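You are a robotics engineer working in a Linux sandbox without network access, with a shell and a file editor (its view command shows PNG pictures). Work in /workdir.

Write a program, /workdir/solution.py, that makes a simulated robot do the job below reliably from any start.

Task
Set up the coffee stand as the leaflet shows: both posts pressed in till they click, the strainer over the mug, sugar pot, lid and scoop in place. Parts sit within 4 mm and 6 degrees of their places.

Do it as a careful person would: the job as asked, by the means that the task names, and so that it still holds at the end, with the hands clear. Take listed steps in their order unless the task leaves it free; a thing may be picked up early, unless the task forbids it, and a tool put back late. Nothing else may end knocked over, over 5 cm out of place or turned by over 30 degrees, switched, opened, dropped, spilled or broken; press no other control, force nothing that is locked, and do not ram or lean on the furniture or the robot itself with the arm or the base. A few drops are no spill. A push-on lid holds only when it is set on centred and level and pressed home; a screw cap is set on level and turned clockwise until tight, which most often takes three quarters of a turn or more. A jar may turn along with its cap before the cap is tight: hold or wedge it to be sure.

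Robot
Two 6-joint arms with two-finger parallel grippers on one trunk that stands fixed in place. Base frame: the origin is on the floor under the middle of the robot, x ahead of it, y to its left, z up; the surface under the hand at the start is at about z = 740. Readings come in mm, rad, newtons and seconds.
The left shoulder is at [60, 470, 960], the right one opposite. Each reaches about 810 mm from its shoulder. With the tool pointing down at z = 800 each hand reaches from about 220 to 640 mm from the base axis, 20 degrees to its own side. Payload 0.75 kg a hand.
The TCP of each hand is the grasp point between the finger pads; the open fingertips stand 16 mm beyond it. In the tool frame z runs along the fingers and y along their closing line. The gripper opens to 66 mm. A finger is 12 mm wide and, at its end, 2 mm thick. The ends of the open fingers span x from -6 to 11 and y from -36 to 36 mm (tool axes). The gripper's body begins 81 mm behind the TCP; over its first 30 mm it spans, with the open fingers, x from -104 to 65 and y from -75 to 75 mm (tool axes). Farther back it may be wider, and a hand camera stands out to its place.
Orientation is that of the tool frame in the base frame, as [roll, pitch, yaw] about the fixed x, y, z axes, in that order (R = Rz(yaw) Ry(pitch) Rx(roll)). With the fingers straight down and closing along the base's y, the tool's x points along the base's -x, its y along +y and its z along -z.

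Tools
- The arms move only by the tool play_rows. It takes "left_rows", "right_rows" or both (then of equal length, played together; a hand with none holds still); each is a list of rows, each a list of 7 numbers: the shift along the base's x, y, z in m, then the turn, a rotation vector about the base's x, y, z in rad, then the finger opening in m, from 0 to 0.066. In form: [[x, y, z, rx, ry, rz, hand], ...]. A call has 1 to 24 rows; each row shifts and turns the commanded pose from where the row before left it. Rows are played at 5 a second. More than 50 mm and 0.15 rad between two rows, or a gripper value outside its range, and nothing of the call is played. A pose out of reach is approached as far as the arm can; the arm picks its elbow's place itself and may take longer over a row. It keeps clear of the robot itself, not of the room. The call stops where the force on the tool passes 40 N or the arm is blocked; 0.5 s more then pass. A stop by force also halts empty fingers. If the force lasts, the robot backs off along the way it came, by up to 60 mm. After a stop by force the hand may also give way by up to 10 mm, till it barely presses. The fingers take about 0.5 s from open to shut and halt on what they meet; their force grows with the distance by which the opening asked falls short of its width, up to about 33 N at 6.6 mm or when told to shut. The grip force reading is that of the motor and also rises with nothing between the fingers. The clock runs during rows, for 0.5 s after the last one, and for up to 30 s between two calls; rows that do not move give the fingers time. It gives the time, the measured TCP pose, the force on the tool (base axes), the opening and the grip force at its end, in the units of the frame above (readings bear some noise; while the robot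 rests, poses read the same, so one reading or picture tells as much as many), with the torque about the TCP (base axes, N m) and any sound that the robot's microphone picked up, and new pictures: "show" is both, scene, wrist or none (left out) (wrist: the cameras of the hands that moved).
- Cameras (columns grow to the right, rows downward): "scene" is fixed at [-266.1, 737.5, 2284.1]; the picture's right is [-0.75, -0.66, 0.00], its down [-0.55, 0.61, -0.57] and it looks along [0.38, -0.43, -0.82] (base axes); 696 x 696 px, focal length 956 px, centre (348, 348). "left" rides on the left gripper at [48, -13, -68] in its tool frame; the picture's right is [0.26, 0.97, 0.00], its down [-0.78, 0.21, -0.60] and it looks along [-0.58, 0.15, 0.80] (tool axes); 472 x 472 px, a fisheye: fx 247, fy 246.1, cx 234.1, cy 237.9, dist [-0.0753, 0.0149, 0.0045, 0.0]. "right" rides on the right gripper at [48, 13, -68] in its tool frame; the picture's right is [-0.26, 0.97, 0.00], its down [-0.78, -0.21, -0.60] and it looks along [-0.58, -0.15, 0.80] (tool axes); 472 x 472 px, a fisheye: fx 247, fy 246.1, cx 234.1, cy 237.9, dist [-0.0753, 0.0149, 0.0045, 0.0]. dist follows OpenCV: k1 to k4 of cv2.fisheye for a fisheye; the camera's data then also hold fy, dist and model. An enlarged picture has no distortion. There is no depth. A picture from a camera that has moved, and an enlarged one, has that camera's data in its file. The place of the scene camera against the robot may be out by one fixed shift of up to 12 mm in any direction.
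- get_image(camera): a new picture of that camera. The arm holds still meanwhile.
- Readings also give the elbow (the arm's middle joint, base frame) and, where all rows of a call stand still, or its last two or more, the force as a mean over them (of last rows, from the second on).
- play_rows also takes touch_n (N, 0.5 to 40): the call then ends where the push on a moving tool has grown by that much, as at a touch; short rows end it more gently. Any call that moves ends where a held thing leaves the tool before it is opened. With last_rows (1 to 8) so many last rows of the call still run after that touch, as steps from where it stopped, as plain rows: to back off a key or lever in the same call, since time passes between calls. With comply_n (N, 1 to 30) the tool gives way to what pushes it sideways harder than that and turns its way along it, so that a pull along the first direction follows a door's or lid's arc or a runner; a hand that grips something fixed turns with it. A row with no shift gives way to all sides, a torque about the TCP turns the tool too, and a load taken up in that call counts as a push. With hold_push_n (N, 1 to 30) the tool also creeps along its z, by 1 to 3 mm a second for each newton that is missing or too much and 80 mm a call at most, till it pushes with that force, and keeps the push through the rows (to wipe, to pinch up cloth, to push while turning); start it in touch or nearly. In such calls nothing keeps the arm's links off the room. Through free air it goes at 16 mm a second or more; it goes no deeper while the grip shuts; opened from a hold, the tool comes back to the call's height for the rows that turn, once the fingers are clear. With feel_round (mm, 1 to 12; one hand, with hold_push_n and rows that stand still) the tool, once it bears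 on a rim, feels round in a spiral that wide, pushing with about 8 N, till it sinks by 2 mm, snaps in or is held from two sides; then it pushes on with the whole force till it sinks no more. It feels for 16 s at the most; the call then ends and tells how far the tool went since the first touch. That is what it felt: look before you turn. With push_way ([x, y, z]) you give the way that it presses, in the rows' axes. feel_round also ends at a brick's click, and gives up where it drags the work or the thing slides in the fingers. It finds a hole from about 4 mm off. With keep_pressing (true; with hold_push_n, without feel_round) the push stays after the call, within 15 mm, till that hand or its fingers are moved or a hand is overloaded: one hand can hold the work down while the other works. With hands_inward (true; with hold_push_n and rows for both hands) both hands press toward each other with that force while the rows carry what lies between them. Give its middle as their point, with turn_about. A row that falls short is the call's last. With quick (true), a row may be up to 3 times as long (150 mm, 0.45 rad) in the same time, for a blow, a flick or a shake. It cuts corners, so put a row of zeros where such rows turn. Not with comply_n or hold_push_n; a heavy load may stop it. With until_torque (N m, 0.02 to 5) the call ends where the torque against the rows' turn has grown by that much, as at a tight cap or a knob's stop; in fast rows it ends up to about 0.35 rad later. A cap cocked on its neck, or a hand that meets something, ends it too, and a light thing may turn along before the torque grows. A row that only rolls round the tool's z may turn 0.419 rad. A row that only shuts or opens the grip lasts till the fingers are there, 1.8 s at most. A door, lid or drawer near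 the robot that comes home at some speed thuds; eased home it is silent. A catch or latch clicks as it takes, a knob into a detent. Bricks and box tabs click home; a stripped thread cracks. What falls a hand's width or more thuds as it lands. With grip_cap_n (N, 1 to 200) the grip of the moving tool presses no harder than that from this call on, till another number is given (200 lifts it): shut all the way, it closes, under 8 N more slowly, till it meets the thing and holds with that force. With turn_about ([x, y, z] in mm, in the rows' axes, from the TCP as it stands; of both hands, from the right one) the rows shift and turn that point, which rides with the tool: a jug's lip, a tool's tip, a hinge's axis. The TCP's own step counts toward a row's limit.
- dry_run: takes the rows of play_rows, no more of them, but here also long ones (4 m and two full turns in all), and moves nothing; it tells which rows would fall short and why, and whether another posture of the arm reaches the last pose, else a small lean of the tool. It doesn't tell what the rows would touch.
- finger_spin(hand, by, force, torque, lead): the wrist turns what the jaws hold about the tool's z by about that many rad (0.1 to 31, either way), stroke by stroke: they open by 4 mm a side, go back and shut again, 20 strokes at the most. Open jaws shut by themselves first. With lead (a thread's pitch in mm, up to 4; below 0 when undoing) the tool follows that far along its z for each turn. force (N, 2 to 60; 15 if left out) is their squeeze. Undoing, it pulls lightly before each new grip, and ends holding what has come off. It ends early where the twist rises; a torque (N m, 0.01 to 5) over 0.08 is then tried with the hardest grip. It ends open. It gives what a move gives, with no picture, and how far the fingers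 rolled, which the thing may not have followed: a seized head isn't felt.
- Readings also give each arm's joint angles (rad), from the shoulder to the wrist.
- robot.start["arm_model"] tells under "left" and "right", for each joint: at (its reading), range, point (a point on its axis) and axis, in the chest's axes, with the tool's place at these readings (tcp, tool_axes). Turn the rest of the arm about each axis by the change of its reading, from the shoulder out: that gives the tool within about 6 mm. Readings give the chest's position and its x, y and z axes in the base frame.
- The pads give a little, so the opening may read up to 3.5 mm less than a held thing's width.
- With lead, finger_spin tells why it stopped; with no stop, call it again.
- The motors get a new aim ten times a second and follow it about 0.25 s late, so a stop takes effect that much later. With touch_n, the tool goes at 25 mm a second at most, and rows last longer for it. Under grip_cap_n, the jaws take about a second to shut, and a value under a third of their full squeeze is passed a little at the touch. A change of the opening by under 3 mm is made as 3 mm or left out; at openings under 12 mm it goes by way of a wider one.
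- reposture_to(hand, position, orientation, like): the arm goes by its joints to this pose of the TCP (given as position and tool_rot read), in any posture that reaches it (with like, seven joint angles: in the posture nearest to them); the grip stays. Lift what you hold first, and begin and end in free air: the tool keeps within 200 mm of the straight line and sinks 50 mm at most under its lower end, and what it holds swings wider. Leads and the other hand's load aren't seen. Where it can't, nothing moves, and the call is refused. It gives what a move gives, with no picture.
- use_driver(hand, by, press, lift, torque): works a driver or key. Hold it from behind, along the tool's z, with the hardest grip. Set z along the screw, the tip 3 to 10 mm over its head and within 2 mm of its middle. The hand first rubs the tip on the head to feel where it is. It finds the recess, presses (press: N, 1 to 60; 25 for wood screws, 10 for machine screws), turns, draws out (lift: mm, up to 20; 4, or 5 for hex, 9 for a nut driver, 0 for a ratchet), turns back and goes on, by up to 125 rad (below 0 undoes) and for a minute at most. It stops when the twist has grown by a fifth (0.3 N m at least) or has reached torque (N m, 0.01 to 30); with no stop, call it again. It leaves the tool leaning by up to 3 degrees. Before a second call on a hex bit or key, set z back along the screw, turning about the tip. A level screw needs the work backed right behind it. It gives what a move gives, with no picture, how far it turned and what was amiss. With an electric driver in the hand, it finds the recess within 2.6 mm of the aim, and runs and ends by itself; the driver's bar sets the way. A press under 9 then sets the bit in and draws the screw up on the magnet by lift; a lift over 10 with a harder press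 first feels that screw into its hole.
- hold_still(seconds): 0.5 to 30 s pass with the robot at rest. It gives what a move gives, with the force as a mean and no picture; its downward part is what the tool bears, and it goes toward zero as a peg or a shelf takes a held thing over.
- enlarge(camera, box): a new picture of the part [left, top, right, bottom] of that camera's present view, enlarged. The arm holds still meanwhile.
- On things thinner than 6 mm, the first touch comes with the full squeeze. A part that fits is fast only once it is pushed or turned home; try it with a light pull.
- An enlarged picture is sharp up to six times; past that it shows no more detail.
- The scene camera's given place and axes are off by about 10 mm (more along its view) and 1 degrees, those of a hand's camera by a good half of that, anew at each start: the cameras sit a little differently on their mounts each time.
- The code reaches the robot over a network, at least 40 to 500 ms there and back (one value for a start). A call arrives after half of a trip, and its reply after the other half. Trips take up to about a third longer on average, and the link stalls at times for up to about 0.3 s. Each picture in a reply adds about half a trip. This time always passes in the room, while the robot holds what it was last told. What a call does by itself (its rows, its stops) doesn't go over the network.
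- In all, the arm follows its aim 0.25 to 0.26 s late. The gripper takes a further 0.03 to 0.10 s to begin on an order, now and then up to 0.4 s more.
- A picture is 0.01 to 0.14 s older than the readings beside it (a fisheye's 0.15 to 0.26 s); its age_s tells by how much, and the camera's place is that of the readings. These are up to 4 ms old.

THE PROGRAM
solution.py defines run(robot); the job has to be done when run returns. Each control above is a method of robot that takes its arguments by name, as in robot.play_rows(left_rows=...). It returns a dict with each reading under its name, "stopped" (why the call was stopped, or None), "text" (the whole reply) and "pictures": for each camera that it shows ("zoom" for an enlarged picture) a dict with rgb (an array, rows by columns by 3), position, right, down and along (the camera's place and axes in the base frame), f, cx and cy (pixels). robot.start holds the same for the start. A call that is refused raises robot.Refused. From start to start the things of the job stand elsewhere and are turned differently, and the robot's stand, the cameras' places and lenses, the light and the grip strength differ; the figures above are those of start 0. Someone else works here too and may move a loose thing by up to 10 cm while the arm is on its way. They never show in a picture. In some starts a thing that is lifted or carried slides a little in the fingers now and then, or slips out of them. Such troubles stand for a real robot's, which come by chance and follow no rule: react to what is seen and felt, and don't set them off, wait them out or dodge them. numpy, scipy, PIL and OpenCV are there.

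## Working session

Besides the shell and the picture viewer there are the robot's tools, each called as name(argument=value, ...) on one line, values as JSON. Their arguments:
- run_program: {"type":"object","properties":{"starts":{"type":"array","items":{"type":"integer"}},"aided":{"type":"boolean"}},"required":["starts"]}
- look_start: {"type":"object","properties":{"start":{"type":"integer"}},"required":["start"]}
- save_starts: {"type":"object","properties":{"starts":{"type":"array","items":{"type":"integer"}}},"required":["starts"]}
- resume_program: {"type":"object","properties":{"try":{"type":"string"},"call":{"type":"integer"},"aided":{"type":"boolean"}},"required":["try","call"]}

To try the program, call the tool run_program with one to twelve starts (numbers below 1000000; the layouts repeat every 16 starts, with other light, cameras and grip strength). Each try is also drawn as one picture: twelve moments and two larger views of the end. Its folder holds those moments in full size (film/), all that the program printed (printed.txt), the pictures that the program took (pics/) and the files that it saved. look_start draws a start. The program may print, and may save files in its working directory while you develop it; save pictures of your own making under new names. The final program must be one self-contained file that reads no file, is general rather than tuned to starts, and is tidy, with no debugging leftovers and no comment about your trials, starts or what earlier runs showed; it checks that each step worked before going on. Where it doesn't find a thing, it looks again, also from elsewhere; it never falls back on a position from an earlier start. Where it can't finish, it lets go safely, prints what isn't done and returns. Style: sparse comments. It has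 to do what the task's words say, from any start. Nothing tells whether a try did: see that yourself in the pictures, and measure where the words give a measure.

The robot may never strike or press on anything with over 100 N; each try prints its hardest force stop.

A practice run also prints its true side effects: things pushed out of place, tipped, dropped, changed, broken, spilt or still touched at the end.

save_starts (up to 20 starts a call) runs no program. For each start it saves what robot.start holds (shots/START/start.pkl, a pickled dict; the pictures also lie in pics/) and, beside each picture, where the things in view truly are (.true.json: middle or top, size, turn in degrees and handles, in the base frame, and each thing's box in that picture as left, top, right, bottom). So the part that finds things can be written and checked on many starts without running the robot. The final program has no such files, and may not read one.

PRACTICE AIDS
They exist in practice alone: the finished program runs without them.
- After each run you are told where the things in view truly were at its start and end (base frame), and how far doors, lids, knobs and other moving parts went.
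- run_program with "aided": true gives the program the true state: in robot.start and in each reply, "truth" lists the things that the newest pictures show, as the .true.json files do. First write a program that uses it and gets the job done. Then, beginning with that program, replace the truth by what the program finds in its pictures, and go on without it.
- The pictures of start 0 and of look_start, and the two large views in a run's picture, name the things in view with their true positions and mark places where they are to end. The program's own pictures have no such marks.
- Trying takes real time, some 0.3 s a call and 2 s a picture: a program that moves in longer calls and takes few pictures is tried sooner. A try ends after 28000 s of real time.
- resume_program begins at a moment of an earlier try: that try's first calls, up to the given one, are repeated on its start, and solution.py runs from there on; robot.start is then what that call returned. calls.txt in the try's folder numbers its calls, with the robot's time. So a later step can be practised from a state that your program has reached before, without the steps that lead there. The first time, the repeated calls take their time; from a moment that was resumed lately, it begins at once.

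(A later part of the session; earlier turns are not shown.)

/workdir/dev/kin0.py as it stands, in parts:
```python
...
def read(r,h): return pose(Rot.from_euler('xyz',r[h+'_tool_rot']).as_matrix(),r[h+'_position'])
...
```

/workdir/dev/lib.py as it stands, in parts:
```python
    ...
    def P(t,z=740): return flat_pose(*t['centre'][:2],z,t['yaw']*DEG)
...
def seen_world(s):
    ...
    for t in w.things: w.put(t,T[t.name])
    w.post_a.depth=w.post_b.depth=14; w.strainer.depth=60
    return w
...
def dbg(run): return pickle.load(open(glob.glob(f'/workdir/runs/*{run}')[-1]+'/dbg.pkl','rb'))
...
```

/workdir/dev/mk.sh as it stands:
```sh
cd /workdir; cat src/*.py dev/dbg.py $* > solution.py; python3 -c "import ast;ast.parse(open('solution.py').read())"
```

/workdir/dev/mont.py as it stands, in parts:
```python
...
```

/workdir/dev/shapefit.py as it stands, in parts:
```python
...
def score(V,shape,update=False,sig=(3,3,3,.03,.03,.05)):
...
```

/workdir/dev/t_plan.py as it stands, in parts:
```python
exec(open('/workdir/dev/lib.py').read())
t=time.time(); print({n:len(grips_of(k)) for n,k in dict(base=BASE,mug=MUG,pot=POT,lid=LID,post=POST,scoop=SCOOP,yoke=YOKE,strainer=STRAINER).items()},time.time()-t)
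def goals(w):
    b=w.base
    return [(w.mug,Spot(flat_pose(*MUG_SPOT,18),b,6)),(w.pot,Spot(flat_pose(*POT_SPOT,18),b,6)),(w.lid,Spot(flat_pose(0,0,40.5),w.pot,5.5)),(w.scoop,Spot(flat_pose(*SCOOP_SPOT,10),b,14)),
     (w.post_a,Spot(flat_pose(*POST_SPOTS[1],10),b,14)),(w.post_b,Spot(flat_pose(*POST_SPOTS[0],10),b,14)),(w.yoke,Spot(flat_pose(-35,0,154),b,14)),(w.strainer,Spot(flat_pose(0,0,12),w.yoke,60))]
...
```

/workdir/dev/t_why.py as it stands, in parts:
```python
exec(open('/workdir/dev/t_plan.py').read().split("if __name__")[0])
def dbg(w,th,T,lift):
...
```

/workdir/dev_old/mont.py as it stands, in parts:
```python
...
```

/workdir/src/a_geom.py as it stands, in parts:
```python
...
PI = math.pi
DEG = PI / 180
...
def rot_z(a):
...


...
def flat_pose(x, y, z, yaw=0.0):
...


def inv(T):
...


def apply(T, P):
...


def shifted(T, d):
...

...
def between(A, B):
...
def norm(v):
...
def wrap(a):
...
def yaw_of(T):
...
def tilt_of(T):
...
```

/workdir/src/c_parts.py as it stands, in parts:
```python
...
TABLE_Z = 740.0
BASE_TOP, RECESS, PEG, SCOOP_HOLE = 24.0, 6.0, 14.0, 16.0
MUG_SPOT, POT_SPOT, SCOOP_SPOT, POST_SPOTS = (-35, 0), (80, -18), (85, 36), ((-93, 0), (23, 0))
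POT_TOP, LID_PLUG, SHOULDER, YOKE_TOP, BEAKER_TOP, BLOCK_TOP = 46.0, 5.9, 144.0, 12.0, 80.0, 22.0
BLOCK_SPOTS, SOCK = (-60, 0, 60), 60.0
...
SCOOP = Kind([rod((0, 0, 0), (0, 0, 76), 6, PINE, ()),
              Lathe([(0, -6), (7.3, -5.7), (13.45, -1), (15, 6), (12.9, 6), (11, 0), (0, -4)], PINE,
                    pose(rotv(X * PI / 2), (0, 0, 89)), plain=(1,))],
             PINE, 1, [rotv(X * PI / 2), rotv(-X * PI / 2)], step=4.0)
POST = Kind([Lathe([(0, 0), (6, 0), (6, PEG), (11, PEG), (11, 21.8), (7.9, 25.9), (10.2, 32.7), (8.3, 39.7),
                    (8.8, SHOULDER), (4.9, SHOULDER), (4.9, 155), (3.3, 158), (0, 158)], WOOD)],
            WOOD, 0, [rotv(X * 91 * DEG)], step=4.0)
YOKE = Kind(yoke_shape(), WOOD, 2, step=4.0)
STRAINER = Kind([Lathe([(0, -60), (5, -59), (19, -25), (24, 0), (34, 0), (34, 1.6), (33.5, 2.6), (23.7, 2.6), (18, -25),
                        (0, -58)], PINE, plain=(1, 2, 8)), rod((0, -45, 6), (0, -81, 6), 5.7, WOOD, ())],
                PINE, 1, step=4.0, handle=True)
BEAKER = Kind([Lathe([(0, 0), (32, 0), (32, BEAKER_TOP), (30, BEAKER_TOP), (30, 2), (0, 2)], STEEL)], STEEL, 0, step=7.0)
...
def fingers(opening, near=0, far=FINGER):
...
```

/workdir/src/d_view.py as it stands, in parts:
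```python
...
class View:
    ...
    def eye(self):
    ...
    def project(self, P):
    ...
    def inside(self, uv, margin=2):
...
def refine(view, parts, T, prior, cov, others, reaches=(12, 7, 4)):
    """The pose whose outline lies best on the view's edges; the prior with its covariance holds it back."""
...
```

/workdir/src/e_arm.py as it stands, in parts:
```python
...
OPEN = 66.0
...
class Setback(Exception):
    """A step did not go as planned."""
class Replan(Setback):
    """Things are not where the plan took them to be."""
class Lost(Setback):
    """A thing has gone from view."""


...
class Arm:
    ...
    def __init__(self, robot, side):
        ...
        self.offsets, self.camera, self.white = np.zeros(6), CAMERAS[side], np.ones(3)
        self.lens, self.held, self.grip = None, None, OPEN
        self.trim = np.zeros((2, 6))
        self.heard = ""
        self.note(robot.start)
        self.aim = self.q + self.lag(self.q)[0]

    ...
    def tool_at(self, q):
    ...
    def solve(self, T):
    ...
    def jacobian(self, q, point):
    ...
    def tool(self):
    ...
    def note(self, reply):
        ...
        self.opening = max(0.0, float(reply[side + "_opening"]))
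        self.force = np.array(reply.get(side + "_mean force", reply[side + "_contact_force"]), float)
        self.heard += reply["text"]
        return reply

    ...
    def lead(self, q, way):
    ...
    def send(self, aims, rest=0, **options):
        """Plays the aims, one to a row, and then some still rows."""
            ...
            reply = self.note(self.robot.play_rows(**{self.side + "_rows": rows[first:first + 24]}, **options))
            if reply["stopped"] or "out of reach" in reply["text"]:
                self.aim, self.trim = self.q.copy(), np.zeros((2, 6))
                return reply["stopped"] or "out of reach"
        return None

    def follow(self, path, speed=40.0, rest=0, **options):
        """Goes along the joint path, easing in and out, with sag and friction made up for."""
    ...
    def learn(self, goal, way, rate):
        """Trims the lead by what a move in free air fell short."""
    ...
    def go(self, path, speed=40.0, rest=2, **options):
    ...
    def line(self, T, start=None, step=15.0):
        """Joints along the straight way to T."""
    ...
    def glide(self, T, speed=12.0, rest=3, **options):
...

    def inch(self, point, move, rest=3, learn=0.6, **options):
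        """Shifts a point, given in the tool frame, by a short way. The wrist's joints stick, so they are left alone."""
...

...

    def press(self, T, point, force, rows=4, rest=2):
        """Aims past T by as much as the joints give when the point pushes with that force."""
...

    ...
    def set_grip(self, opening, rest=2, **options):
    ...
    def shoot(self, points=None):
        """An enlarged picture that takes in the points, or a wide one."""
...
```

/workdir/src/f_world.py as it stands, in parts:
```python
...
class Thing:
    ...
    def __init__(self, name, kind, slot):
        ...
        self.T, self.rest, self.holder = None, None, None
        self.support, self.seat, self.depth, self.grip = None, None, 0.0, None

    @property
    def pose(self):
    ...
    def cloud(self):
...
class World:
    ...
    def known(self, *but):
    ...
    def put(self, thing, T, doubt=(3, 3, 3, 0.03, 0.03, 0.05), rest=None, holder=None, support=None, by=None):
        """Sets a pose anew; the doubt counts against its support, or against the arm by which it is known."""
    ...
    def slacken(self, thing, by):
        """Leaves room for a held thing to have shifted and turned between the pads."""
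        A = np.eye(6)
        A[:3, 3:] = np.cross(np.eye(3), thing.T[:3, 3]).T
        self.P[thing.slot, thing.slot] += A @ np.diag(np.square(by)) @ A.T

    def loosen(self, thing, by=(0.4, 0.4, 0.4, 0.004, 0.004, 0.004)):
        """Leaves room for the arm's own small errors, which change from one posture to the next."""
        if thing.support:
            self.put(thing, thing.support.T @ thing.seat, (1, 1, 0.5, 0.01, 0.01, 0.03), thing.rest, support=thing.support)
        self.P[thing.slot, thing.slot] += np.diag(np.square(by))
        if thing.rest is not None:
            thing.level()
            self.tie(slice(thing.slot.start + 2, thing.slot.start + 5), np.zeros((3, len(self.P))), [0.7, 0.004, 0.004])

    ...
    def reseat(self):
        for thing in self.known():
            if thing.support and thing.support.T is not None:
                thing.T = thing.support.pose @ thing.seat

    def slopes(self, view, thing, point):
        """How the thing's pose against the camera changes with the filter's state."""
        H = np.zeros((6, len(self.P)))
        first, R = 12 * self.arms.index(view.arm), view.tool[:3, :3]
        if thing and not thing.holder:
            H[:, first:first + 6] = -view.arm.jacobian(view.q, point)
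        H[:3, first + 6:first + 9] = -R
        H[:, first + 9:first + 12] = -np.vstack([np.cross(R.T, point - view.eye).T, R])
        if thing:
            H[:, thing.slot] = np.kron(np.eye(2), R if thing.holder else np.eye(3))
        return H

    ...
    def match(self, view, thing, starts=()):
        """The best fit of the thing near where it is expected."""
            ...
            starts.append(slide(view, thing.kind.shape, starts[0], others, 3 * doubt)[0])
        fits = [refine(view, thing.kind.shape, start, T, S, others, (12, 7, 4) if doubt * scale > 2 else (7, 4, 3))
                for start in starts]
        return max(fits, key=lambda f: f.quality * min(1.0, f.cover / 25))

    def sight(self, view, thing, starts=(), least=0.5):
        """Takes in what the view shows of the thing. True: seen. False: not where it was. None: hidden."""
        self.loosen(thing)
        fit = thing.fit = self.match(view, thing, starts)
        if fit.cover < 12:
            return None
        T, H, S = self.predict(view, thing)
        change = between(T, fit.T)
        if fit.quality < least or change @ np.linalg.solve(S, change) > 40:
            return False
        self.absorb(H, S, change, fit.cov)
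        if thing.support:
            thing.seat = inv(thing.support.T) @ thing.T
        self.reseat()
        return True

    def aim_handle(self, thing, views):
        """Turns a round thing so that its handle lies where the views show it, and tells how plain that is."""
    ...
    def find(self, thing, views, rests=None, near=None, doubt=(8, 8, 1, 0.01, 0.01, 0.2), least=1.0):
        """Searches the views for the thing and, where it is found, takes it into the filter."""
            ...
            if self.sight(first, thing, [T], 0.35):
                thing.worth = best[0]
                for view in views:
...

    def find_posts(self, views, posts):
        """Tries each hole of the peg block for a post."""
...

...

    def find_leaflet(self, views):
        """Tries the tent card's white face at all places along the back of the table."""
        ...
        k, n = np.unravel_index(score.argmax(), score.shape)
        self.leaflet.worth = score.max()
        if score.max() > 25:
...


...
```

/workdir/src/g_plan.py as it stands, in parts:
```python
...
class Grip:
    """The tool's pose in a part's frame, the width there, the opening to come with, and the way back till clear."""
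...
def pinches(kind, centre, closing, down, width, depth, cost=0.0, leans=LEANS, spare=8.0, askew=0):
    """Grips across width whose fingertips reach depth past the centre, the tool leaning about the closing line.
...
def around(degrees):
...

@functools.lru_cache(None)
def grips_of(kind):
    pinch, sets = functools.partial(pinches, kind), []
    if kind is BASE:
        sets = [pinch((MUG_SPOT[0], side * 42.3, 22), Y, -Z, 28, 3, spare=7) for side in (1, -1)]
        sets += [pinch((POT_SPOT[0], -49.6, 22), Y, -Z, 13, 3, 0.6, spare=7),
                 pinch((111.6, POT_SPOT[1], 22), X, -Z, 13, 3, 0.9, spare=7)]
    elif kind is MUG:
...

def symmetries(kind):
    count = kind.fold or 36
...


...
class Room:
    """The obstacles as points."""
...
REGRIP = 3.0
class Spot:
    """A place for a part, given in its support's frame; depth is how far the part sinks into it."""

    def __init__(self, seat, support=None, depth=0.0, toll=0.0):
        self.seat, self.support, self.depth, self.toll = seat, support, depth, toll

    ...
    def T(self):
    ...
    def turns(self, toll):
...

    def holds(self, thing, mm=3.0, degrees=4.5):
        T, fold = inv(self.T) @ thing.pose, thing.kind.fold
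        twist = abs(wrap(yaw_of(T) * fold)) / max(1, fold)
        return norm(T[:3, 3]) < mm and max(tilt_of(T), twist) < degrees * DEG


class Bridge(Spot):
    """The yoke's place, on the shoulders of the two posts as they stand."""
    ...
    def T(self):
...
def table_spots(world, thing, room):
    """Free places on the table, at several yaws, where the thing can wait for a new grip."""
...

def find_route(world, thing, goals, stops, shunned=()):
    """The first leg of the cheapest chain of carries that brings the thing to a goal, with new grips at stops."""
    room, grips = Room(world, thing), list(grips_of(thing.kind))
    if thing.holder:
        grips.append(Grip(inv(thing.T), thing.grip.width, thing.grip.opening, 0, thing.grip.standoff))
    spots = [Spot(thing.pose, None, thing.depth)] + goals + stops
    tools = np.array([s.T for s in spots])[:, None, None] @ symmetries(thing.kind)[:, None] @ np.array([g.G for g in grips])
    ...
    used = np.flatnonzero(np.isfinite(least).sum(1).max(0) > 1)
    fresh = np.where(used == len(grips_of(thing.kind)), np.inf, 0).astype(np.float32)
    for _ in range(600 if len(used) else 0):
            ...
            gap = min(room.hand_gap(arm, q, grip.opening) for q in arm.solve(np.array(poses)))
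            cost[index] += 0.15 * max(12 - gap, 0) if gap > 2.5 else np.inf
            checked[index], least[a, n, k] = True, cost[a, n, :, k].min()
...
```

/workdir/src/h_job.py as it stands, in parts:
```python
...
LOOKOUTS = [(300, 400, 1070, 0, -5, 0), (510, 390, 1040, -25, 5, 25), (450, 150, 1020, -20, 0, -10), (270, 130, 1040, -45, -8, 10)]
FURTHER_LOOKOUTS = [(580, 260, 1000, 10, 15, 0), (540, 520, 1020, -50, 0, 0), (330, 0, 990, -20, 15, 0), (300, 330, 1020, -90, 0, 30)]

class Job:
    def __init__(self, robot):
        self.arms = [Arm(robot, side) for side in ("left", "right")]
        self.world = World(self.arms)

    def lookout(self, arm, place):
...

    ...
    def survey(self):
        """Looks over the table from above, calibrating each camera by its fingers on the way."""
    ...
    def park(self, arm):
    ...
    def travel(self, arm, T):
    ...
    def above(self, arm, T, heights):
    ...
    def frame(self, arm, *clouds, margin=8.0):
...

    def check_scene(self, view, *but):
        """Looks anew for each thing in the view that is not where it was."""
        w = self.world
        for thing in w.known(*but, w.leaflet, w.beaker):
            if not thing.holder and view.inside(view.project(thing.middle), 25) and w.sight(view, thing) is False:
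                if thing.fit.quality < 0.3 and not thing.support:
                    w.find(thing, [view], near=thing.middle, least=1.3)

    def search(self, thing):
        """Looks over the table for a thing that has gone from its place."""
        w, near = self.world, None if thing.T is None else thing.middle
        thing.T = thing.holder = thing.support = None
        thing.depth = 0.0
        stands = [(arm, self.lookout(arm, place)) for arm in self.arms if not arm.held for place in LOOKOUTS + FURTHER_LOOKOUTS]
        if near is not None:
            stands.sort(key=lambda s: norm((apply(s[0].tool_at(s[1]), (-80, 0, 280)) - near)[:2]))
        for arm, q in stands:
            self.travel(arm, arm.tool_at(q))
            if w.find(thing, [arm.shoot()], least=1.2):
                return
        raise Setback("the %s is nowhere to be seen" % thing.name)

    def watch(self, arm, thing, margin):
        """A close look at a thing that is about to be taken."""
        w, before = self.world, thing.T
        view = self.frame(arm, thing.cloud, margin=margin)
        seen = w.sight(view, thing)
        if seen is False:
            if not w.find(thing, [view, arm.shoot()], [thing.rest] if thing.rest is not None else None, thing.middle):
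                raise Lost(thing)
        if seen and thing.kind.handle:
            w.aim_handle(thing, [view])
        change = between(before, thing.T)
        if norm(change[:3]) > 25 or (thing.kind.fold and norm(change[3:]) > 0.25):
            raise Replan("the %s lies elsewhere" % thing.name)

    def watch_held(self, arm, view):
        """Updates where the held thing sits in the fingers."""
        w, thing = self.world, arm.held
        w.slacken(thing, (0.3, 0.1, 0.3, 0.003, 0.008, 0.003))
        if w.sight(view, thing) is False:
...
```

View /tmp/a.png

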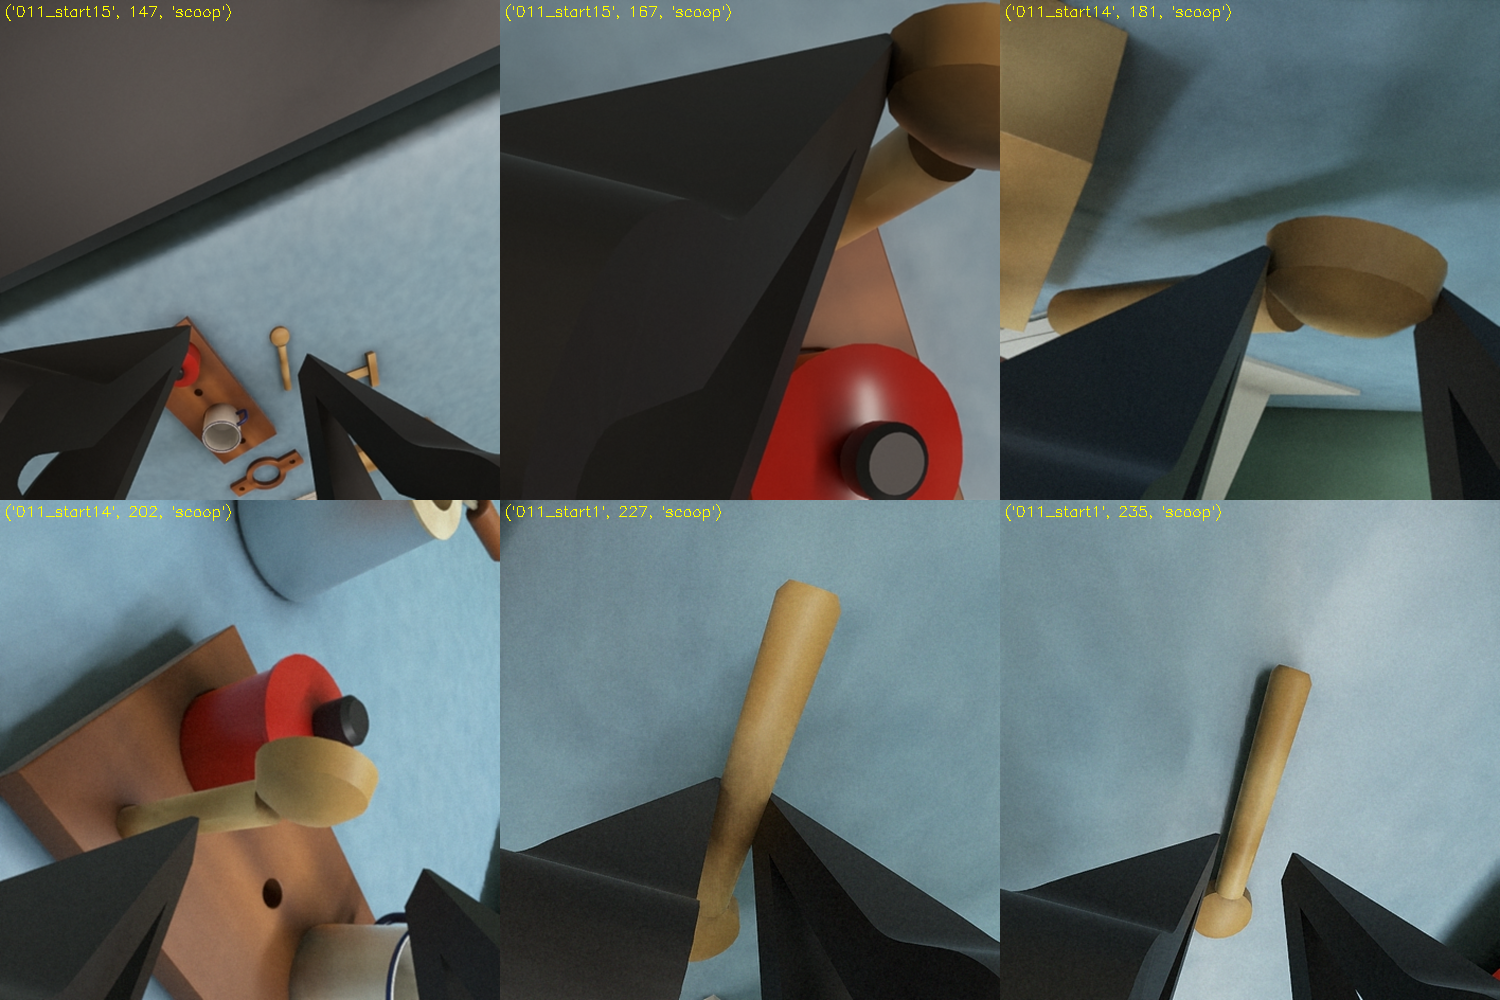

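```bash
cd /workdir; python3 - <<'E'
p='dev/lib.py'; s=open(p).read()
s=s.replace("    w.post_a.depth=w.post_b.depth=14;","    if w.scoop.T[2,1]<0: w.scoop.T=w.scoop.T@pose(rot_z(PI))\n    w.post_a.depth=w.post_b.depth=14;")
open(p,'w').write(s)
p='dev/t_plan.py'; s=open(p).read()
s=s.replace("flat_pose(*SCOOP_SPOT,10),b,14","flat_pose(*SCOOP_SPOT,8),b,16")
open(p,'w').write(s)
E
export OMP_NUM_THREADS=1 OPENBLAS_NUM_THREADS=1; (python3 dev/t_plan.py 0 1 2 3 4 5 6 7 > /tmp/p1 2>&1 &  python3 dev/t_plan.py 8 9 10 11 12 13 14 15 > /tmp/p2 2>&1; wait); cat /tmp/p1 /tmp/p2; python3 dev/t_why.py "[(3,'lid'),(5,'scoop'),(6,'scoop'),(8,'scoop'),(12,'scoop'),(12,'post_b')]"
```

```text
{'base': 98, 'mug': 684, 'pot': 118, 'lid': 90, 'post': 151, 'scoop': 1866, 'yoke': 166, 'strainer': 254} 3.928351879119873
0 2s 10 mug:1.5 L35 | pot:0.4 R28 | lid:0.1 R10 | scoo:7.3 L30t L35>62* | post:0.1 L10 | post:0.0 L10 | yoke:0.5 L26>20 | stra:0.3 R10
1 1s 7 mug:0.1 R10 | pot:0.3 R20 | lid:1.2 L35 | scoo:5.3 L12t L35>55 | post:0.1 L10 | post:0.0 L0 | yoke:0.1 L10 | stra:0.1 R10
2 5s 18 mug:0.9 L28 | pot:0.1 R10 | lid:0.1 R10 | scoo:13.7 L32*t R35>57* | post:0.2 L20 | post:0.2 L20 | yoke:0.2 L5 | stra:2.5 R45
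3 3s 16 mug:1.0 R28 | pot:0.0 R0 | lid:FAIL | scoo:8.8 L22*t R20>70 | post:0.1 L10 | post:0.2 L20 | yoke:0.5 L19 | stra:5.6 R10t R46
4 2s 19 mug:6.6 R35*t L28 | pot:0.5 R28 | lid:0.5 R28 | scoo:4.2 R0t R41>49 | post:0.2 L20 | post:0.7 L35 | yoke:0.4 L20 | stra:5.4 R0t L46
5 1s 7 mug:1.2 L35 | pot:0.2 R20 | lid:0.2 R20 | scoo:FAIL | post:2.0 L46 | post:0.4 L28 | yoke:1.4 L36 | stra:1.4 R43
6 7s 16 mug:1.5 R41 | pot:1.6 L41 | lid:1.3 L41 | scoo:7.3 L10t L46>44* | post:0.7 L35 | post:0.4 L28 | yoke:1.2 L28>35 | stra:2.0 R31
7 1s 17 mug:1.6 R41 | pot:0.3 L20 | lid:1.3 R35 | scoo:7.3 L22*t L37>55 | post:0.0 L10 | post:0.4 L28 | yoke:0.4 L5 | stra:5.9 R46s L41
{'base': 98, 'mug': 684, 'pot': 118, 'lid': 90, 'post': 151, 'scoop': 1866, 'yoke': 166, 'strainer': 254} 4.0793092250823975
8 2s 10 mug:0.2 R20 | pot:2.2 R35 | lid:0.1 R10 | scoo:FAIL | post:0.4 L28 | post:2.1 L46 | yoke:0.9 L35>28 | stra:4.5 R0t R38
9 1s 10 mug:0.8 R28 | pot:0.5 R28 | lid:0.6 R35 | scoo:6.5 L41>68* | post:0.8 L35 | post:0.1 L10 | yoke:0.3 L20 | stra:0.5 R18
10 1s 10 mug:0.2 L10 | pot:0.4 L28 | lid:3.4 R0t L28 | scoo:2.6 L37>55 | post:0.2 L20 | post:0.0 L10 | yoke:0.4 L14>20 | stra:2.9 L40
11 1s 17 mug:0.0 L0 | pot:5.3 R20*t L0 | lid:3.2 R20t L0 | scoo:2.4 L37>55 | post:0.0 L0 | post:0.1 L10 | yoke:0.2 L10 | stra:5.7 R10t L51
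12 2s 3 mug:0.2 R10 | pot:0.0 R10 | lid:0.1 R10 | scoo:FAIL | post:0.5 L28 | post:FAIL | yoke:1.1 L35 | stra:1.5 R38
13 1s 13 mug:1.1 L35 | pot:3.4 R10t L20 | lid:3.4 R0t L20 | scoo:FAIL | post:0.3 L20 | post:0.1 L10 | yoke:0.5 L19 | stra:4.5 R28t L35
14 2s 15 mug:2.3 L46 | pot:0.0 L10 | lid:3.1 R0t L10 | scoo:7.8 L41>60*s L10 | post:0.1 L10 | post:0.0 L10 | yoke:0.3 L20 | stra:1.6 R38
15 4s 15 mug:1.3 R41 | pot:0.1 R10 | lid:0.1 R10 | scoo:6.7 L30t R20>70 | post:0.2 L20 | post:0.2 L20 | yoke:0.9 L35 | stra:5.9 R36s L10
{'base': 98, 'mug': 684, 'pot': 118, 'lid': 90, 'post': 151, 'scoop': 1866, 'yoke': 166, 'strainer': 254} 3.754865884780884
3 lid [('r', [2664, 114, 0], (-2, 37, 2, [69.0, 30.0, -70.0], -2, 821))] GOAL [('l', [3168, 1638, 1422]), ('r', [3168, 1560, 1382])]
5 scoop [('l', [514, 104, 0], (1, 33, 2, [75.0, 27.0, -71.0], 1, 837))] GOAL [('r', [609, 149, 49])]
6 scoop [('l', [514, 374, 169], (40, 37, 0, [48.0, -115.0, -49.0], 43, 845))] GOAL [('l', [612, 167, 20])]
8 scoop [] GOAL [('l', [612, 220, 62]), ('r', [612, 154, 132])]
12 scoop [('l', [514, 33, 0], (-20, 46, 1, [-7.0, 30.0, -85.0], -20, 841))] GOAL [('l', [610, 176, 58]), ('r', [610, 129, 94])]
12 post_b [('l', [4176, 1465, 1447], (40, 10, 0, [13.0, 1.0, 102.0], 91, 762))] GOAL [('l', [4212, 32, 0]), ('r', [4212, 1354, 825])]
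```

```bash
cd /workdir; cp -r src /workdir/src_v2; python3 - <<'E'
def sub(p,*pairs):
    s=open(p).read()
    for a,b in zip(pairs[::2],pairs[1::2]):
        assert s.count(a)==1,(p,a,s.count(a))
        s=s.replace(a,b)
    open(p,'w').write(s)
open('dev/sub.py','w').write('''def sub(p,*pairs):
    p='/workdir/'+p; s=open(p).read()
    for a,b in zip(pairs[::2],pairs[1::2]):
        assert s.count(a)==1,(p,a,s.count(a))
        s=s.replace(a,b)
    open(p,'w').write(s)
def cut(p,a,b,new):
    p='/workdir/'+p; s=open(p).read(); assert s.count(a)==1,(a,s.count(a)); i=s.index(a); j=s.index(b,i+1) if b else len(s)
    open(p,'w').write(s[:i]+new+s[j:])
''')
exec(open('dev/sub.py').read())
sub('src/e_arm.py',
'''    """A thing has gone from view."""
''','''    """A thing has gone from its place or from the hand."""

    def __init__(self, thing):
        super().__init__("the %s is not where it was" % thing.name)
        self.thing = thing
''',
'''        self.heard = ""
''','''        self.clicks = 0
''',
'''        self.force = np.array(reply.get(side + "_mean force", reply[side + "_contact_force"]), float)
        self.heard += reply["text"]
''','''        self.force = np.array(reply.get(side + "_mean force", reply[side + "_contact_force"]), float)  # dbg
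        self.clicks += any(sound in str(reply.get("heard")) for sound in ("snap", "click"))
''',
'''            if reply["stopped"] or "out of reach" in reply["text"]:
                self.aim, self.trim = self.q.copy(), np.zeros((2, 6))
                return reply["stopped"] or "out of reach"
        return None
''','''            stopped = reply["stopped"] or "out of reach" * ("out of reach" in reply["text"])
            if stopped:
                self.aim = self.q.copy()
            if self.held and ("left the tool" in stopped or self.opening < 0.4 * self.width):
                raise Lost(self.held)
            if stopped:
                return stopped
        return None
''',
'self.lens, self.held, self.grip = None, None, OPEN','self.lens, self.held, self.grip, self.width = None, None, OPEN, 0.0')
cut('src/e_arm.py','    def inch(self','    def press(self','''    def inch(self, point, move, learn=0.6):
        """Shifts a point, given in the tool frame, by a short way. The wrist's joints stick, so they are left alone."""
        dq = np.r_[np.linalg.solve(self.jacobian(self.q, apply(self.tool, point))[:3, :3], move), 0, 0, 0]
        way, goal = np.sign(dq) * (np.abs(dq) > 0.0005), self.q + dq
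        aims = np.linspace(self.q, goal, math.ceil(norm(move) / 3) + 1) + self.lead(goal, way)
        if not self.send(np.where(way != 0, aims, self.aim), 3):
            self.learn(goal, way, learn)

    def settle(self, T, point=(0, 0, 0), near=0.7, tilt=0.015):
        """Brings the tool to T, and then the point, given in the tool frame, closer still."""
        for _ in range(3):
            miss = between(self.tool, T)
            if norm(miss[:3]) > 7 or norm(miss[3:]) > tilt:
                self.glide(T)
        for _ in range(3):
            miss = apply(T, point) - apply(self.tool, point)
            if norm(miss * [1, 1, 0.5]) > near:
                self.inch(point, miss)

    def close_in(self, T, point=(0, 0, 0)):
        """The last few millimetres to T, which may end in a touch."""
        self.inch(point, apply(T, point) - apply(self.tool, point), learn=0)

    def relax(self):
        """Takes the strain out of the joints, so that the hand stays where it is when it lets go."""
        self.send([self.q + self.lead(self.q, np.zeros(6))], 1)

''')
sub('src/f_world.py',
'''        self.support, self.seat, self.depth, self.grip = None, None, 0.0, None
''','''        self.support, self.seat, self.depth, self.grip = None, None, 0.0, None
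        self.last, self.quality, self.fast, self.fallen = None, 0.0, False, False
''',
'''        """Leaves room for a held thing to have shifted and turned between the pads."""
        A = np.eye(6)
        A[:3, 3:] = np.cross(np.eye(3), thing.T[:3, 3]).T
''','''        """Leaves room for a thing to have shifted and turned: a held one between the pads."""
        A = np.eye(6)
        A[:3, 3:] = np.cross(np.eye(3), thing.T[:3, 3] * bool(thing.holder)).T
''',
'''        if thing.support:
            self.put(thing, thing.support.T @ thing.seat,''','''        if thing.support and thing.support.T is not None:
            self.put(thing, thing.support.T @ thing.seat,''',
'''        fit = thing.fit = self.match(view, thing, starts)
        if fit.cover < 12:
            return None
''','''        fit = self.match(view, thing, starts)
        if fit.quality < 0.8 and fit.cover >= 12 and not starts:
            before, level = self.P.copy(), thing.rest is not None
            self.slacken(thing, (3, 3, 1, 0.005, 0.005, 0.06) if level else (2, 2, 2, 0.04, 0.04, 0.06))
            second = self.match(view, thing)
            if second.quality > max(fit.quality + 0.12, 0.6) and second.cover > 0.7 * fit.cover:
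                fit = second
            else:
                self.P = before
        thing.quality = fit.quality
        thing.fit = fit  # dbg
        if fit.cover < 12:
            return None
''',
'''        if thing.support:
            thing.seat = inv(thing.support.T) @ thing.T
        self.reseat()
        return True
''','''        if thing.support and thing.support.T is not None:
            thing.seat = inv(thing.support.T) @ thing.T
        self.reseat()
        return True

    def turn_over(self, view, thing):
        """Tells whether a lying thing shows its other side, and if so lays it that way."""
        plain, before = self.match(view, thing), (thing.T, thing.rest)
        thing.T, thing.rest = (T @ pose(rot_z(PI)) for T in before)
        if plain.cover > 60 and self.match(view, thing).quality > plain.quality + 0.15:
            return True
        thing.T, thing.rest = before
        return False
''',
"thing.worth = best[0]","thing.worth = best[0]  # dbg","self.leaflet.worth = score.max()","self.leaflet.worth = score.max()  # dbg",
"        return max(fits, key=lambda f: f.quality * min(1.0, f.cover / 25))","        return max(fits, key=lambda f: f.quality * min(1.0, f.cover / 25))",
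"(12, 7, 4) if doubt * scale > 2 else (7, 4, 3))\n                for start in starts]","reaches) for start in starts]",
"        fits = [refine(view, thing.kind.shape, start, T, S, others,","        reaches = (22, 12, 7, 4) if doubt * scale > 8 else (12, 7, 4) if doubt * scale > 2 else (7, 4, 3)\n        fits = [refine(view, thing.kind.shape, start, T, S, others,")
cut('src/f_world.py','    def find_posts(self','    def find_leaflet(self','''    def find_seated(self, thing, views, spots, least=0.62):
        """Tries each of the spots for the thing, and takes it to be in the one that fits best."""
        def seat(spot):
            self.put(thing, spot.T, (1, 1, 1, 0.02, 0.02, 0.1), support=spot.support)
            fits = [self.match(view, thing) for view in views]
            return sum(f.quality * f.cover for f in fits) / (10 + sum(f.cover for f in fits))

        scores = [seat(spot) for spot in spots]
        note("  seated", thing.name, np.round(scores, 2).tolist())
        if max(scores, default=0) < least:
            thing.T = thing.support = None
            return False
        spot = spots[np.argmax(scores)]
        seat(spot)
        thing.depth = spot.depth
        return True

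    def sockets(self, *supports):
        """The free holes of the peg block and of the base that take a post."""
        spots = [Spot(flat_pose(x, 0, BLOCK_TOP - PEG), self.block, PEG) for x in BLOCK_SPOTS]
        spots += [Spot(flat_pose(*hole, BASE_TOP - PEG), self.base, PEG) for hole in POST_SPOTS]
        feet = [thing.T[:3, 3] for thing in self.known() if thing.kind in (POST, SCOOP) and not thing.holder]
        return [spot for spot in spots if spot.support in supports and spot.support.T is not None
                and all(norm(spot.T[:3, 3] - foot) > 15 for foot in feet)]

    def look_for(self, thing, views, near=None, least=1.0):
        """Searches the views for a thing, where things of its kind lie at first."""
        if thing is self.leaflet:
            return self.find_leaflet(views)
        if thing.kind is POST:
            return self.find_seated(thing, views, self.sockets(self.block))
        if thing is self.yoke:
            return self.find(thing, views, None, near, (8, 8, 8, 0.15, 0.15, 0.2), least)
        if thing is not self.strainer:
            return self.find(thing, views, thing.kind.rests[:1], near, least=least)
        self.beaker.T, beaker = None, self.beaker.T
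        found = self.find(thing, views, [pose(p=(0, 0, TABLE_Z + BEAKER_TOP))], near, least=least)
        self.beaker.T = beaker
        if found:
            self.put(self.beaker, flat_pose(*thing.T[:2, 3], TABLE_Z))
            thing.depth = SOCK
        return found

    def find_all(self, views):
        """Searches the views for all that is not known yet, the big things first."""
        for thing in (self.base, self.leaflet, self.block, self.post_a, self.post_b, self.yoke, self.strainer, self.pot,
                      self.lid, self.mug, self.rest, self.scoop):
            if thing.T is None:
                self.look_for(thing, views)

''')
sub('src/g_plan.py',
'''    def holds(self, thing, mm=3.0, degrees=4.5):
        T, fold = inv(self.T) @ thing.pose, thing.kind.fold
        twist = abs(wrap(yaw_of(T) * fold)) / max(1, fold)
        return norm(T[:3, 3]) < mm and max(tilt_of(T), twist) < degrees * DEG
''','''    def holds(self, thing, degrees=5.5):
        T, fold = inv(self.T) @ thing.pose, thing.kind.fold
        twist = abs(wrap(yaw_of(T) * fold)) / max(1, fold)
        return norm(T[:3, 3]) < 3.5 and tilt_of(T) < 5 * DEG and twist < degrees * DEG
''',
'''def find_route(world, thing, goals, stops, shunned=()):''','''def find_route(world, thing, goals, stops, shunned=(), grips=None, least_gap=2.5):''',
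'''    room, grips = Room(world, thing), list(grips_of(thing.kind))
    if thing.holder:
        grips.append(Grip(inv(thing.T), thing.grip.width, thing.grip.opening, 0, thing.grip.standoff))
''','''    room, grips = Room(world, thing), list(grips or grips_of(thing.kind))
    count = len(grips)
    if thing.holder:
        grips.append(Grip(inv(thing.T), thing.grip.width, thing.grip.opening, 0, thing.grip.standoff))
''',"used == len(grips_of(thing.kind))","used == count","if gap > 2.5 else","if gap > least_gap else",
'''def symmetries(kind):''','''@functools.lru_cache(None)
def pin_grips():
    """Grips on a post's pin with the fingertips just over its shoulder."""
    return pinches(POST, (SHOULDER + 6) * Z, X, -Z, 9.8, 5)


def symmetries(kind):''')
cut('src/h_job.py','    def check_scene(self',None,'''    def check_scene(self, view, *but):
        """Looks anew for each thing in the view that is not where it was."""
        w = self.world
        for thing in w.known(*but, w.leaflet, w.beaker):
            if not thing.holder and view.inside(view.project(thing.middle), 25) and w.sight(view, thing) is False:
                if thing.quality < 0.3 and not thing.support:
                    w.look_for(thing, [view], thing.middle, 1.3)

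    def forget(self, thing):
        """Gives up a thing's place, or the belief that it is in the hand."""
        arm = thing.holder
        thing.last = Spot(thing.pose) if arm or not thing.support else Spot(thing.seat, thing.support, thing.depth)
        thing.T = thing.holder = thing.support = None
        thing.depth = 0.0
        if arm:
            arm.held, thing.fallen = None, True
            arm.set_grip(thing.grip.opening, 3)

    def search(self, thing):
        """Looks over the table for a thing whose place is not known."""
        w, last = self.world, thing.last
        stands = [(arm, self.lookout(arm, place)) for arm in self.arms for place in LOOKOUTS + FURTHER_LOOKOUTS]
        if last:
            stands.sort(key=lambda s: norm((apply(s[0].tool_at(s[1]), (-80, 0, 280)) - last.T[:3, 3])[:2]))
        for arm, q in stands:
            if arm.held:
                continue
            arm.grip = OPEN
            self.travel(arm, arm.tool_at(q))
            view = arm.shoot()
            self.check_scene(view)
            if last and last.support and w.find_seated(thing, [view], [last], 0.55):
                return
            if w.look_for(thing, [view], least=1.2):
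                return
        raise Stuck("the %s is nowhere to be seen" % thing.name)

    def watch(self, arm, thing, margin):
        """A close look at a thing that is about to be taken."""
        w, before = self.world, thing.T
        view = self.frame(arm, thing.cloud, margin=margin)
        if thing is w.scoop and thing.rest is not None and margin > 5:
            w.turn_over(view, thing)
        seen = w.sight(view, thing)
        if seen is False and (thing.support or not w.look_for(thing, [view, arm.shoot()], thing.middle, 1.25)):
            raise Lost(thing)
        if seen and thing.kind.handle:
            w.aim_handle(thing, [view])
        change = between(before, thing.T)
        if norm(change[:3]) > 25 or (thing.kind.fold and norm(change[3:]) > 0.25):
            raise Replan("the %s lies elsewhere" % thing.name)

    def watch_held(self, arm, view):
        """Updates where the held thing sits in the fingers."""
        w, thing = self.world, arm.held
        w.slacken(thing, (0.3, 0.1, 0.3, 0.003, 0.008, 0.003))
        if w.sight(view, thing) is False:
            w.slacken(thing, (4, 0.5, 6, 0.04, 0.2, 0.06))
            w.sight(view, thing)

    # ------------------------------------------------------------ taking and leaving

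    def take(self, thing, leg):
        """Brings the fingers round the thing, guided by the hand's camera, and shuts them."""
        w, arm, grip = self.world, leg.arm, leg.grip
        local = inv(thing.T) @ leg.pick

        def target(back):
            return thing.T @ local @ pose(p=-back * Z)

        arm.grip = grip.opening
        self.travel(arm, self.above(arm, target(grip.standoff), (80, 55, 30)))
        self.check_scene(arm.shoot(), thing)
        self.watch(arm, thing, 20)
        self.travel(arm, target(grip.standoff))
        self.watch(arm, thing, 8)
        try:
            arm.settle(target(grip.standoff), near=1.5, tilt=0.03)
            arm.glide(target(7), touch_n=15)
            self.watch(arm, thing, 5)
            arm.settle(target(5), near=1.2, tilt=0.05)
            arm.close_in(target(0))
            if norm(between(arm.tool, target(0))[:3]) > 2:
                arm.close_in(target(-0.5))
            note("  at", between(arm.tool, target(0))[:3], arm.force)
            arm.set_grip(0, 5)
            if abs(arm.opening - grip.width + 1) > 4 or arm.opening < 0.3:
                raise Setback("the fingers shut to %.0f mm on the %s" % (arm.opening, thing.name))
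        except Setback:
            arm.set_grip(grip.opening, 3)
            arm.glide(arm.tool @ pose(p=-grip.standoff * Z))
            raise
        if thing is w.strainer and not thing.support and thing.depth:
            w.put(w.beaker, flat_pose(*thing.T[:2, 3], TABLE_Z), (1, 1, 1, 0.01, 0.01, 0.01), BEAKER.rests[0], by=arm)
        T = inv(arm.tool) @ thing.T
        T[1, 3] -= (T @ local)[1, 3]
        w.put(thing, T, np.full(6, 1e-3), holder=arm)
        w.slacken(thing, (1.5, 0.7, 1.5, 0.04, 0.05, 0.04))
        arm.held, arm.width, thing.grip = thing, arm.opening, grip

    def pick(self, thing, leg):
        arm, lift = leg.arm, Spot(thing.T, None, thing.depth).lift
        self.take(thing, leg)
        thing.depth = 0.0
        arm.glide(shifted(arm.tool, lift * Z), 8)
        self.watch_held(arm, self.frame(arm, thing.cloud))

    def place(self, thing, leg):
        w, arm, spot = self.world, leg.arm, leg.spot
        twist = inv(spot.T) @ leg.drop @ thing.T

        def target(up):
            return shifted(spot.T @ twist, up * Z) @ inv(thing.T)

        def look(wide=False):
            ring = apply(spot.T, [(x, y, spot.depth) for x in (-40, 40) for y in (-40, 40)])
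            low = thing.cloud[thing.cloud[:, 2] < thing.cloud[:, 2].min() + 70]
            view = arm.shoot() if wide else self.frame(arm, low, ring)
            self.watch_held(arm, view)
            for guide in spot.guides:
                if w.sight(view, guide) is False and wide and guide.quality < 0.3 and guide in (w.base, w.block):
                    raise Lost(guide)

        self.travel(arm, self.above(arm, target(spot.lift), (30, 15)))
        if spot.support:
            look(True)
            look()
            arm.settle(target(spot.depth + 9), thing.T[:3, 3], 1.5)
            look()
            self.insert(arm, thing, spot, target, look)
        else:
            view = arm.shoot()
            self.check_scene(view)
            self.watch_held(arm, self.frame(arm, thing.cloud))
            arm.settle(target(4), thing.T[:3, 3], 2.0, 0.025)
            arm.close_in(target(-0.5), thing.T[:3, 3])
        self.let_go(arm, spot)

    def insert(self, arm, thing, spot, target, look):
        """Lowers the held thing into its spot. Where it stands up on the rim, it is lifted and tried a little aside."""
        def height():
            return thing.pose[2, 3] - spot.T[2, 3]

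        entry, tilt = min(spot.depth, 20), 0.012 if thing.kind is YOKE else 0.025
        for aside in ASIDE:
            for near in (1.0, 0.7):
                arm.settle(shifted(target(entry + 3), aside), thing.T[:3, 3], near, tilt)
                look()
            foot = thing.T[:3, 3]
            arm.close_in(shifted(target(entry - 5), aside), foot)
            note("entry", height() - entry, (thing.pose[:3, 3] - spot.T[:3, 3])[:2], arm.force)
            if height() < entry - 2.3:
                down = shifted(target(0), (thing.pose[:3, 3] - spot.T[:3, 3]) * [1, 1, 0])
                arm.follow(arm.line(shifted(down, -1.5 * Z)), 4, 2)
                note("down", height(), arm.force)
                if height() > 2.2 and thing.kind is not POST:
                    arm.press(down, foot, -6 * Z)
                    note("pressed", height(), arm.force)
                if height() < (5.5 if thing.kind is POST else 2.8):
                    break
            arm.inch(foot, (entry + 3 - height()) * Z)
            look()
        else:
            arm.glide(shifted(arm.tool, 15 * Z))
            raise Setback("the %s does not go in" % thing.name)
        if spot.clicks:
            self.push_home(arm, thing, down, (11, 16, 22))
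        arm.relax()
        look()
        note("seen", between(spot.T, thing.pose) * [1, 1, 1, 57, 57, 57])

    def push_home(self, arm, post, T, forces):
        """Presses the post in with growing force till it clicks, or slides in the fingers."""
        clicks = arm.clicks
        for force in forces:
            stopped = arm.press(T, post.T[:3, 3], -force * Z)
            post.fast = arm.clicks > clicks
            note("press", force, arm.tool[2, 3] - T[2, 3], arm.force, stopped, post.fast)
            if post.fast or stopped or arm.tool[2, 3] < T[2, 3] - 5:
                break

    def let_go(self, arm, spot):
        w, thing = self.world, arm.held
        T, grip = thing.pose, thing.grip
        arm.held = None
        arm.set_grip(grip.opening, 4)
        w.put(thing, spot.T if thing.fast else T, (1, 1, 1, 0.03, 0.03, 0.04), support=spot.support, by=arm)
        thing.depth = spot.depth
        if not spot.support:
            thing.rest = min(thing.kind.rests, key=lambda rest: -rest[2, :3] @ T[2, :3])
            thing.level()
        arm.glide(arm.tool @ pose(p=-grip.standoff * Z), 8, 4)
        view = self.frame(arm, thing.cloud, margin=25)
        for guide in spot.guides:
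            w.sight(view, guide)
        if spot.support and not thing.fast:
            thing.seat = settled(thing.seat, inv(spot.support.T) @ spot.T)
        if w.sight(view, thing) is False and not thing.fast:
            raise Lost(thing)

    # ------------------------------------------------------------ the steps

    def plan(self, thing, goal, shunned):
        w, stops = self.world, []
        leg = find_route(w, thing, [goal], [], shunned)
        if leg and leg.cost < REGRIP + 0.3:
            return leg
        if thing.kind is STRAINER:
            stops += Spot(flat_pose(0, 0, BEAKER_TOP), w.beaker, SOCK).turns(0)
        elif thing.kind is POST:
            stops += [spot for spot in w.sockets(w.base, w.block) if norm(between(spot.T, goal.T)[:3]) > 15]
        else:
            stops += table_spots(w, thing, Room(w, thing))
        if thing.kind.fold == 1:
            stops += goal.turns(0)
        return (find_route(w, thing, [goal], stops, shunned) or leg
                or find_route(w, thing, [goal], stops, shunned, least_gap=-3))

    def press_again(self, post, goal, shunned):
        """Presses on the shoulder of a post that stands in its hole but has not clicked."""
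        leg = find_route(self.world, post, [goal], [], shunned, pin_grips())
        if not leg:
            raise Stuck("the post has not clicked")
        self.take(post, leg)
        self.push_home(leg.arm, post, shifted(leg.arm.tool, -3 * Z), (14, 20, 26, 32))
        leg.arm.relax()
        self.let_go(leg.arm, goal)

    def bring(self, thing, goal):
        """Carries the thing to its goal, by as many legs and new tries as that takes."""
        shunned, near_misses = [], 0
        for _ in range(22):
            leg = None
            try:
                for needed in self.world.things:
                    if needed.T is None and (needed.last or needed in (thing, *goal.guides)):
                        self.search(needed)
                if thing.fast:
                    return
                if not thing.holder and goal.clicks and goal.holds(thing, mm=6):
                    self.press_again(thing, goal, shunned)
                    continue
                if not thing.holder and goal.holds(thing):
                    near_misses += 1
                    if near_misses > 2 or goal.holds(thing, degrees=3.5):
                        return
                leg = self.plan(thing, goal, shunned)
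                if not leg:
                    raise Stuck("no way to bring the %s to its place" % thing.name)
                if thing.holder:
                    self.place(thing, leg)
                else:
                    self.pick(thing, leg)
            except Setback as setback:
                note("SETBACK", setback)
                if leg and not isinstance(setback, Replan):
                    shunned.append((leg.arm, leg.drop if thing.holder else leg.pick))
                if isinstance(setback, Lost):
                    self.forget(setback.thing)
        raise Stuck("the %s did not get to its place" % thing.name)

    def steps(self):
        """The leaflet's steps, as a part and its goal."""
        w, floor = self.world, BASE_TOP - RECESS
        yield w.mug, Spot(flat_pose(*MUG_SPOT, floor), w.base, RECESS)
        yield w.pot, Spot(flat_pose(*POT_SPOT, floor), w.base, RECESS)
        yield w.lid, Spot(flat_pose(0, 0, POT_TOP - LID_PLUG), w.pot, LID_PLUG)
        yield w.scoop, Spot(flat_pose(*SCOOP_SPOT, BASE_TOP - SCOOP_HOLE), w.base, SCOOP_HOLE)
        holes = [Spot(flat_pose(*hole, BASE_TOP - PEG), w.base, PEG, clicks=True) for hole in POST_SPOTS]
        holes.sort(key=lambda hole: -norm(hole.T[:3, 3] - self.arms[0].shoulder))
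        posts = sorted((w.post_a, w.post_b), key=lambda post: norm(post.middle - self.arms[0].shoulder))
        yield from zip(posts, holes)
        yield w.yoke, Bridge(w.base, posts)
        turn = PI * round((yaw_of(w.base.T) - yaw_of(w.yoke.T)) / PI)
        yield w.strainer, Spot(flat_pose(0, 0, YOKE_TOP, turn), w.yoke, SOCK)


def settled(seat, spot):
    """Where a part comes to rest in its spot when it is let go: level and at its height."""
    T = inv(spot) @ seat
    return spot @ flat_pose(*np.clip(T[:2, 3], -1.5, 1.5), 0, yaw_of(T))


def run(robot):
    job = Job(robot)
    job.survey()
    for thing, goal in job.steps():
        try:
            job.bring(thing, goal)
            note("=====", thing.name)
        except Stuck as stuck:
            note("=====", stuck)
            if thing.kind in (POST, YOKE) or thing.holder:
                break
    for arm in job.arms:
        job.park(arm)
''')
sub('src/h_job.py','''

class Job:''','''ASIDE = [np.zeros(3)] * 2 + [r * around(a) for r, turn in ((1.2, 0), (2.2, 45)) for a in range(turn, 360, 90)]


class Stuck(Exception):
    """A step cannot be done."""


class Job:''')
sub('src/g_plan.py','''depth=0.0, toll=0.0):
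        self.seat, self.support, self.depth, self.toll = seat, support, depth, toll''','''depth=0.0, toll=0.0, clicks=False):
        self.seat, self.support, self.depth, self.toll, self.clicks = seat, support, depth, toll, clicks''',
"def holds(self, thing, degrees=5.5)","def holds(self, thing, mm=3.5, degrees=5.5)","norm(T[:3, 3]) < 3.5 and","norm(T[:3, 3]) < mm and")
E
sh dev/mk.sh; cat > /tmp/x.py <<'E'
exec(open('/workdir/dev/lib.py').read())
print(len(pin_grips()))
S=dbg('011_start15'); print({str(r[2].get('heard')) for r in S['replies']})
E
python3 /tmp/x.py; cat dev/t_survey.py
```

```text
30
{'None', 'snap'}
exec(open('/workdir/dev/lib.py').read())
def survey(s):
    recs,_=pickle.load(open(f'/workdir/runs/007_start{s}/views.pkl','rb')); arms=mkarms(s); w=World(arms); V=[mkview(arms,r) for r in recs]
    for a in arms: balance_white(a,[v for v in V if v.arm is a])
    t=time.time(); fq=[w.sight_fingers(v) for v in V if v.tag=='f']; S=[v for v in V if v.tag=='s']
    w.find(w.base,S); w.find_leaflet(S); w.find(w.block,S)
    if w.block.T is not None:
        sc=[]
        for x in BLOCK_SPOTS:
            w.put(w.post_a,w.block.T@pose(p=(x,0,8)),(1,1,1,.02,.02,.1)); F=[w.match(v,w.post_a) for v in S]; sc.append(sum(f.quality*f.cover for f in F)/(1+sum(f.cover for f in F)))
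        for p,k in zip((w.post_a,w.post_b),np.argsort(sc)[1:]): w.put(p,w.block.T@pose(p=(BLOCK_SPOTS[k],0,8)),(1,1,1,.02,.02,.1)); p.worth=sc[k]
    w.find(w.yoke,S,doubt=(8,8,8,.15,.15,.2))
    if w.find(w.strainer,S,[pose(p=(0,0,820))]): w.put(w.beaker,flat_pose(*w.strainer.T[:2,3],740))
    for th in (w.pot,w.lid,w.mug,w.rest,w.scoop): w.find(th,S)
    print(s,f'{time.time()-t:.0f}s',np.round(fq,2),compare(w,truths(s)),'\n    ',' '.join(f'{t.name[:4]}{t.worth:.2f}' for t in w.things if hasattr(t,'worth')),w.leaflet.T is not None and (w.leaflet.T[:2,3].round(),round(yaw_of(w.leaflet.T)/DEG)))
    return w,V
if __name__=='__main__':
    for s in map(int,sys.argv[1:]): w,V=survey(s)
    mont([draw(w,v) for v in V],'/tmp/a.png',4,450)
```

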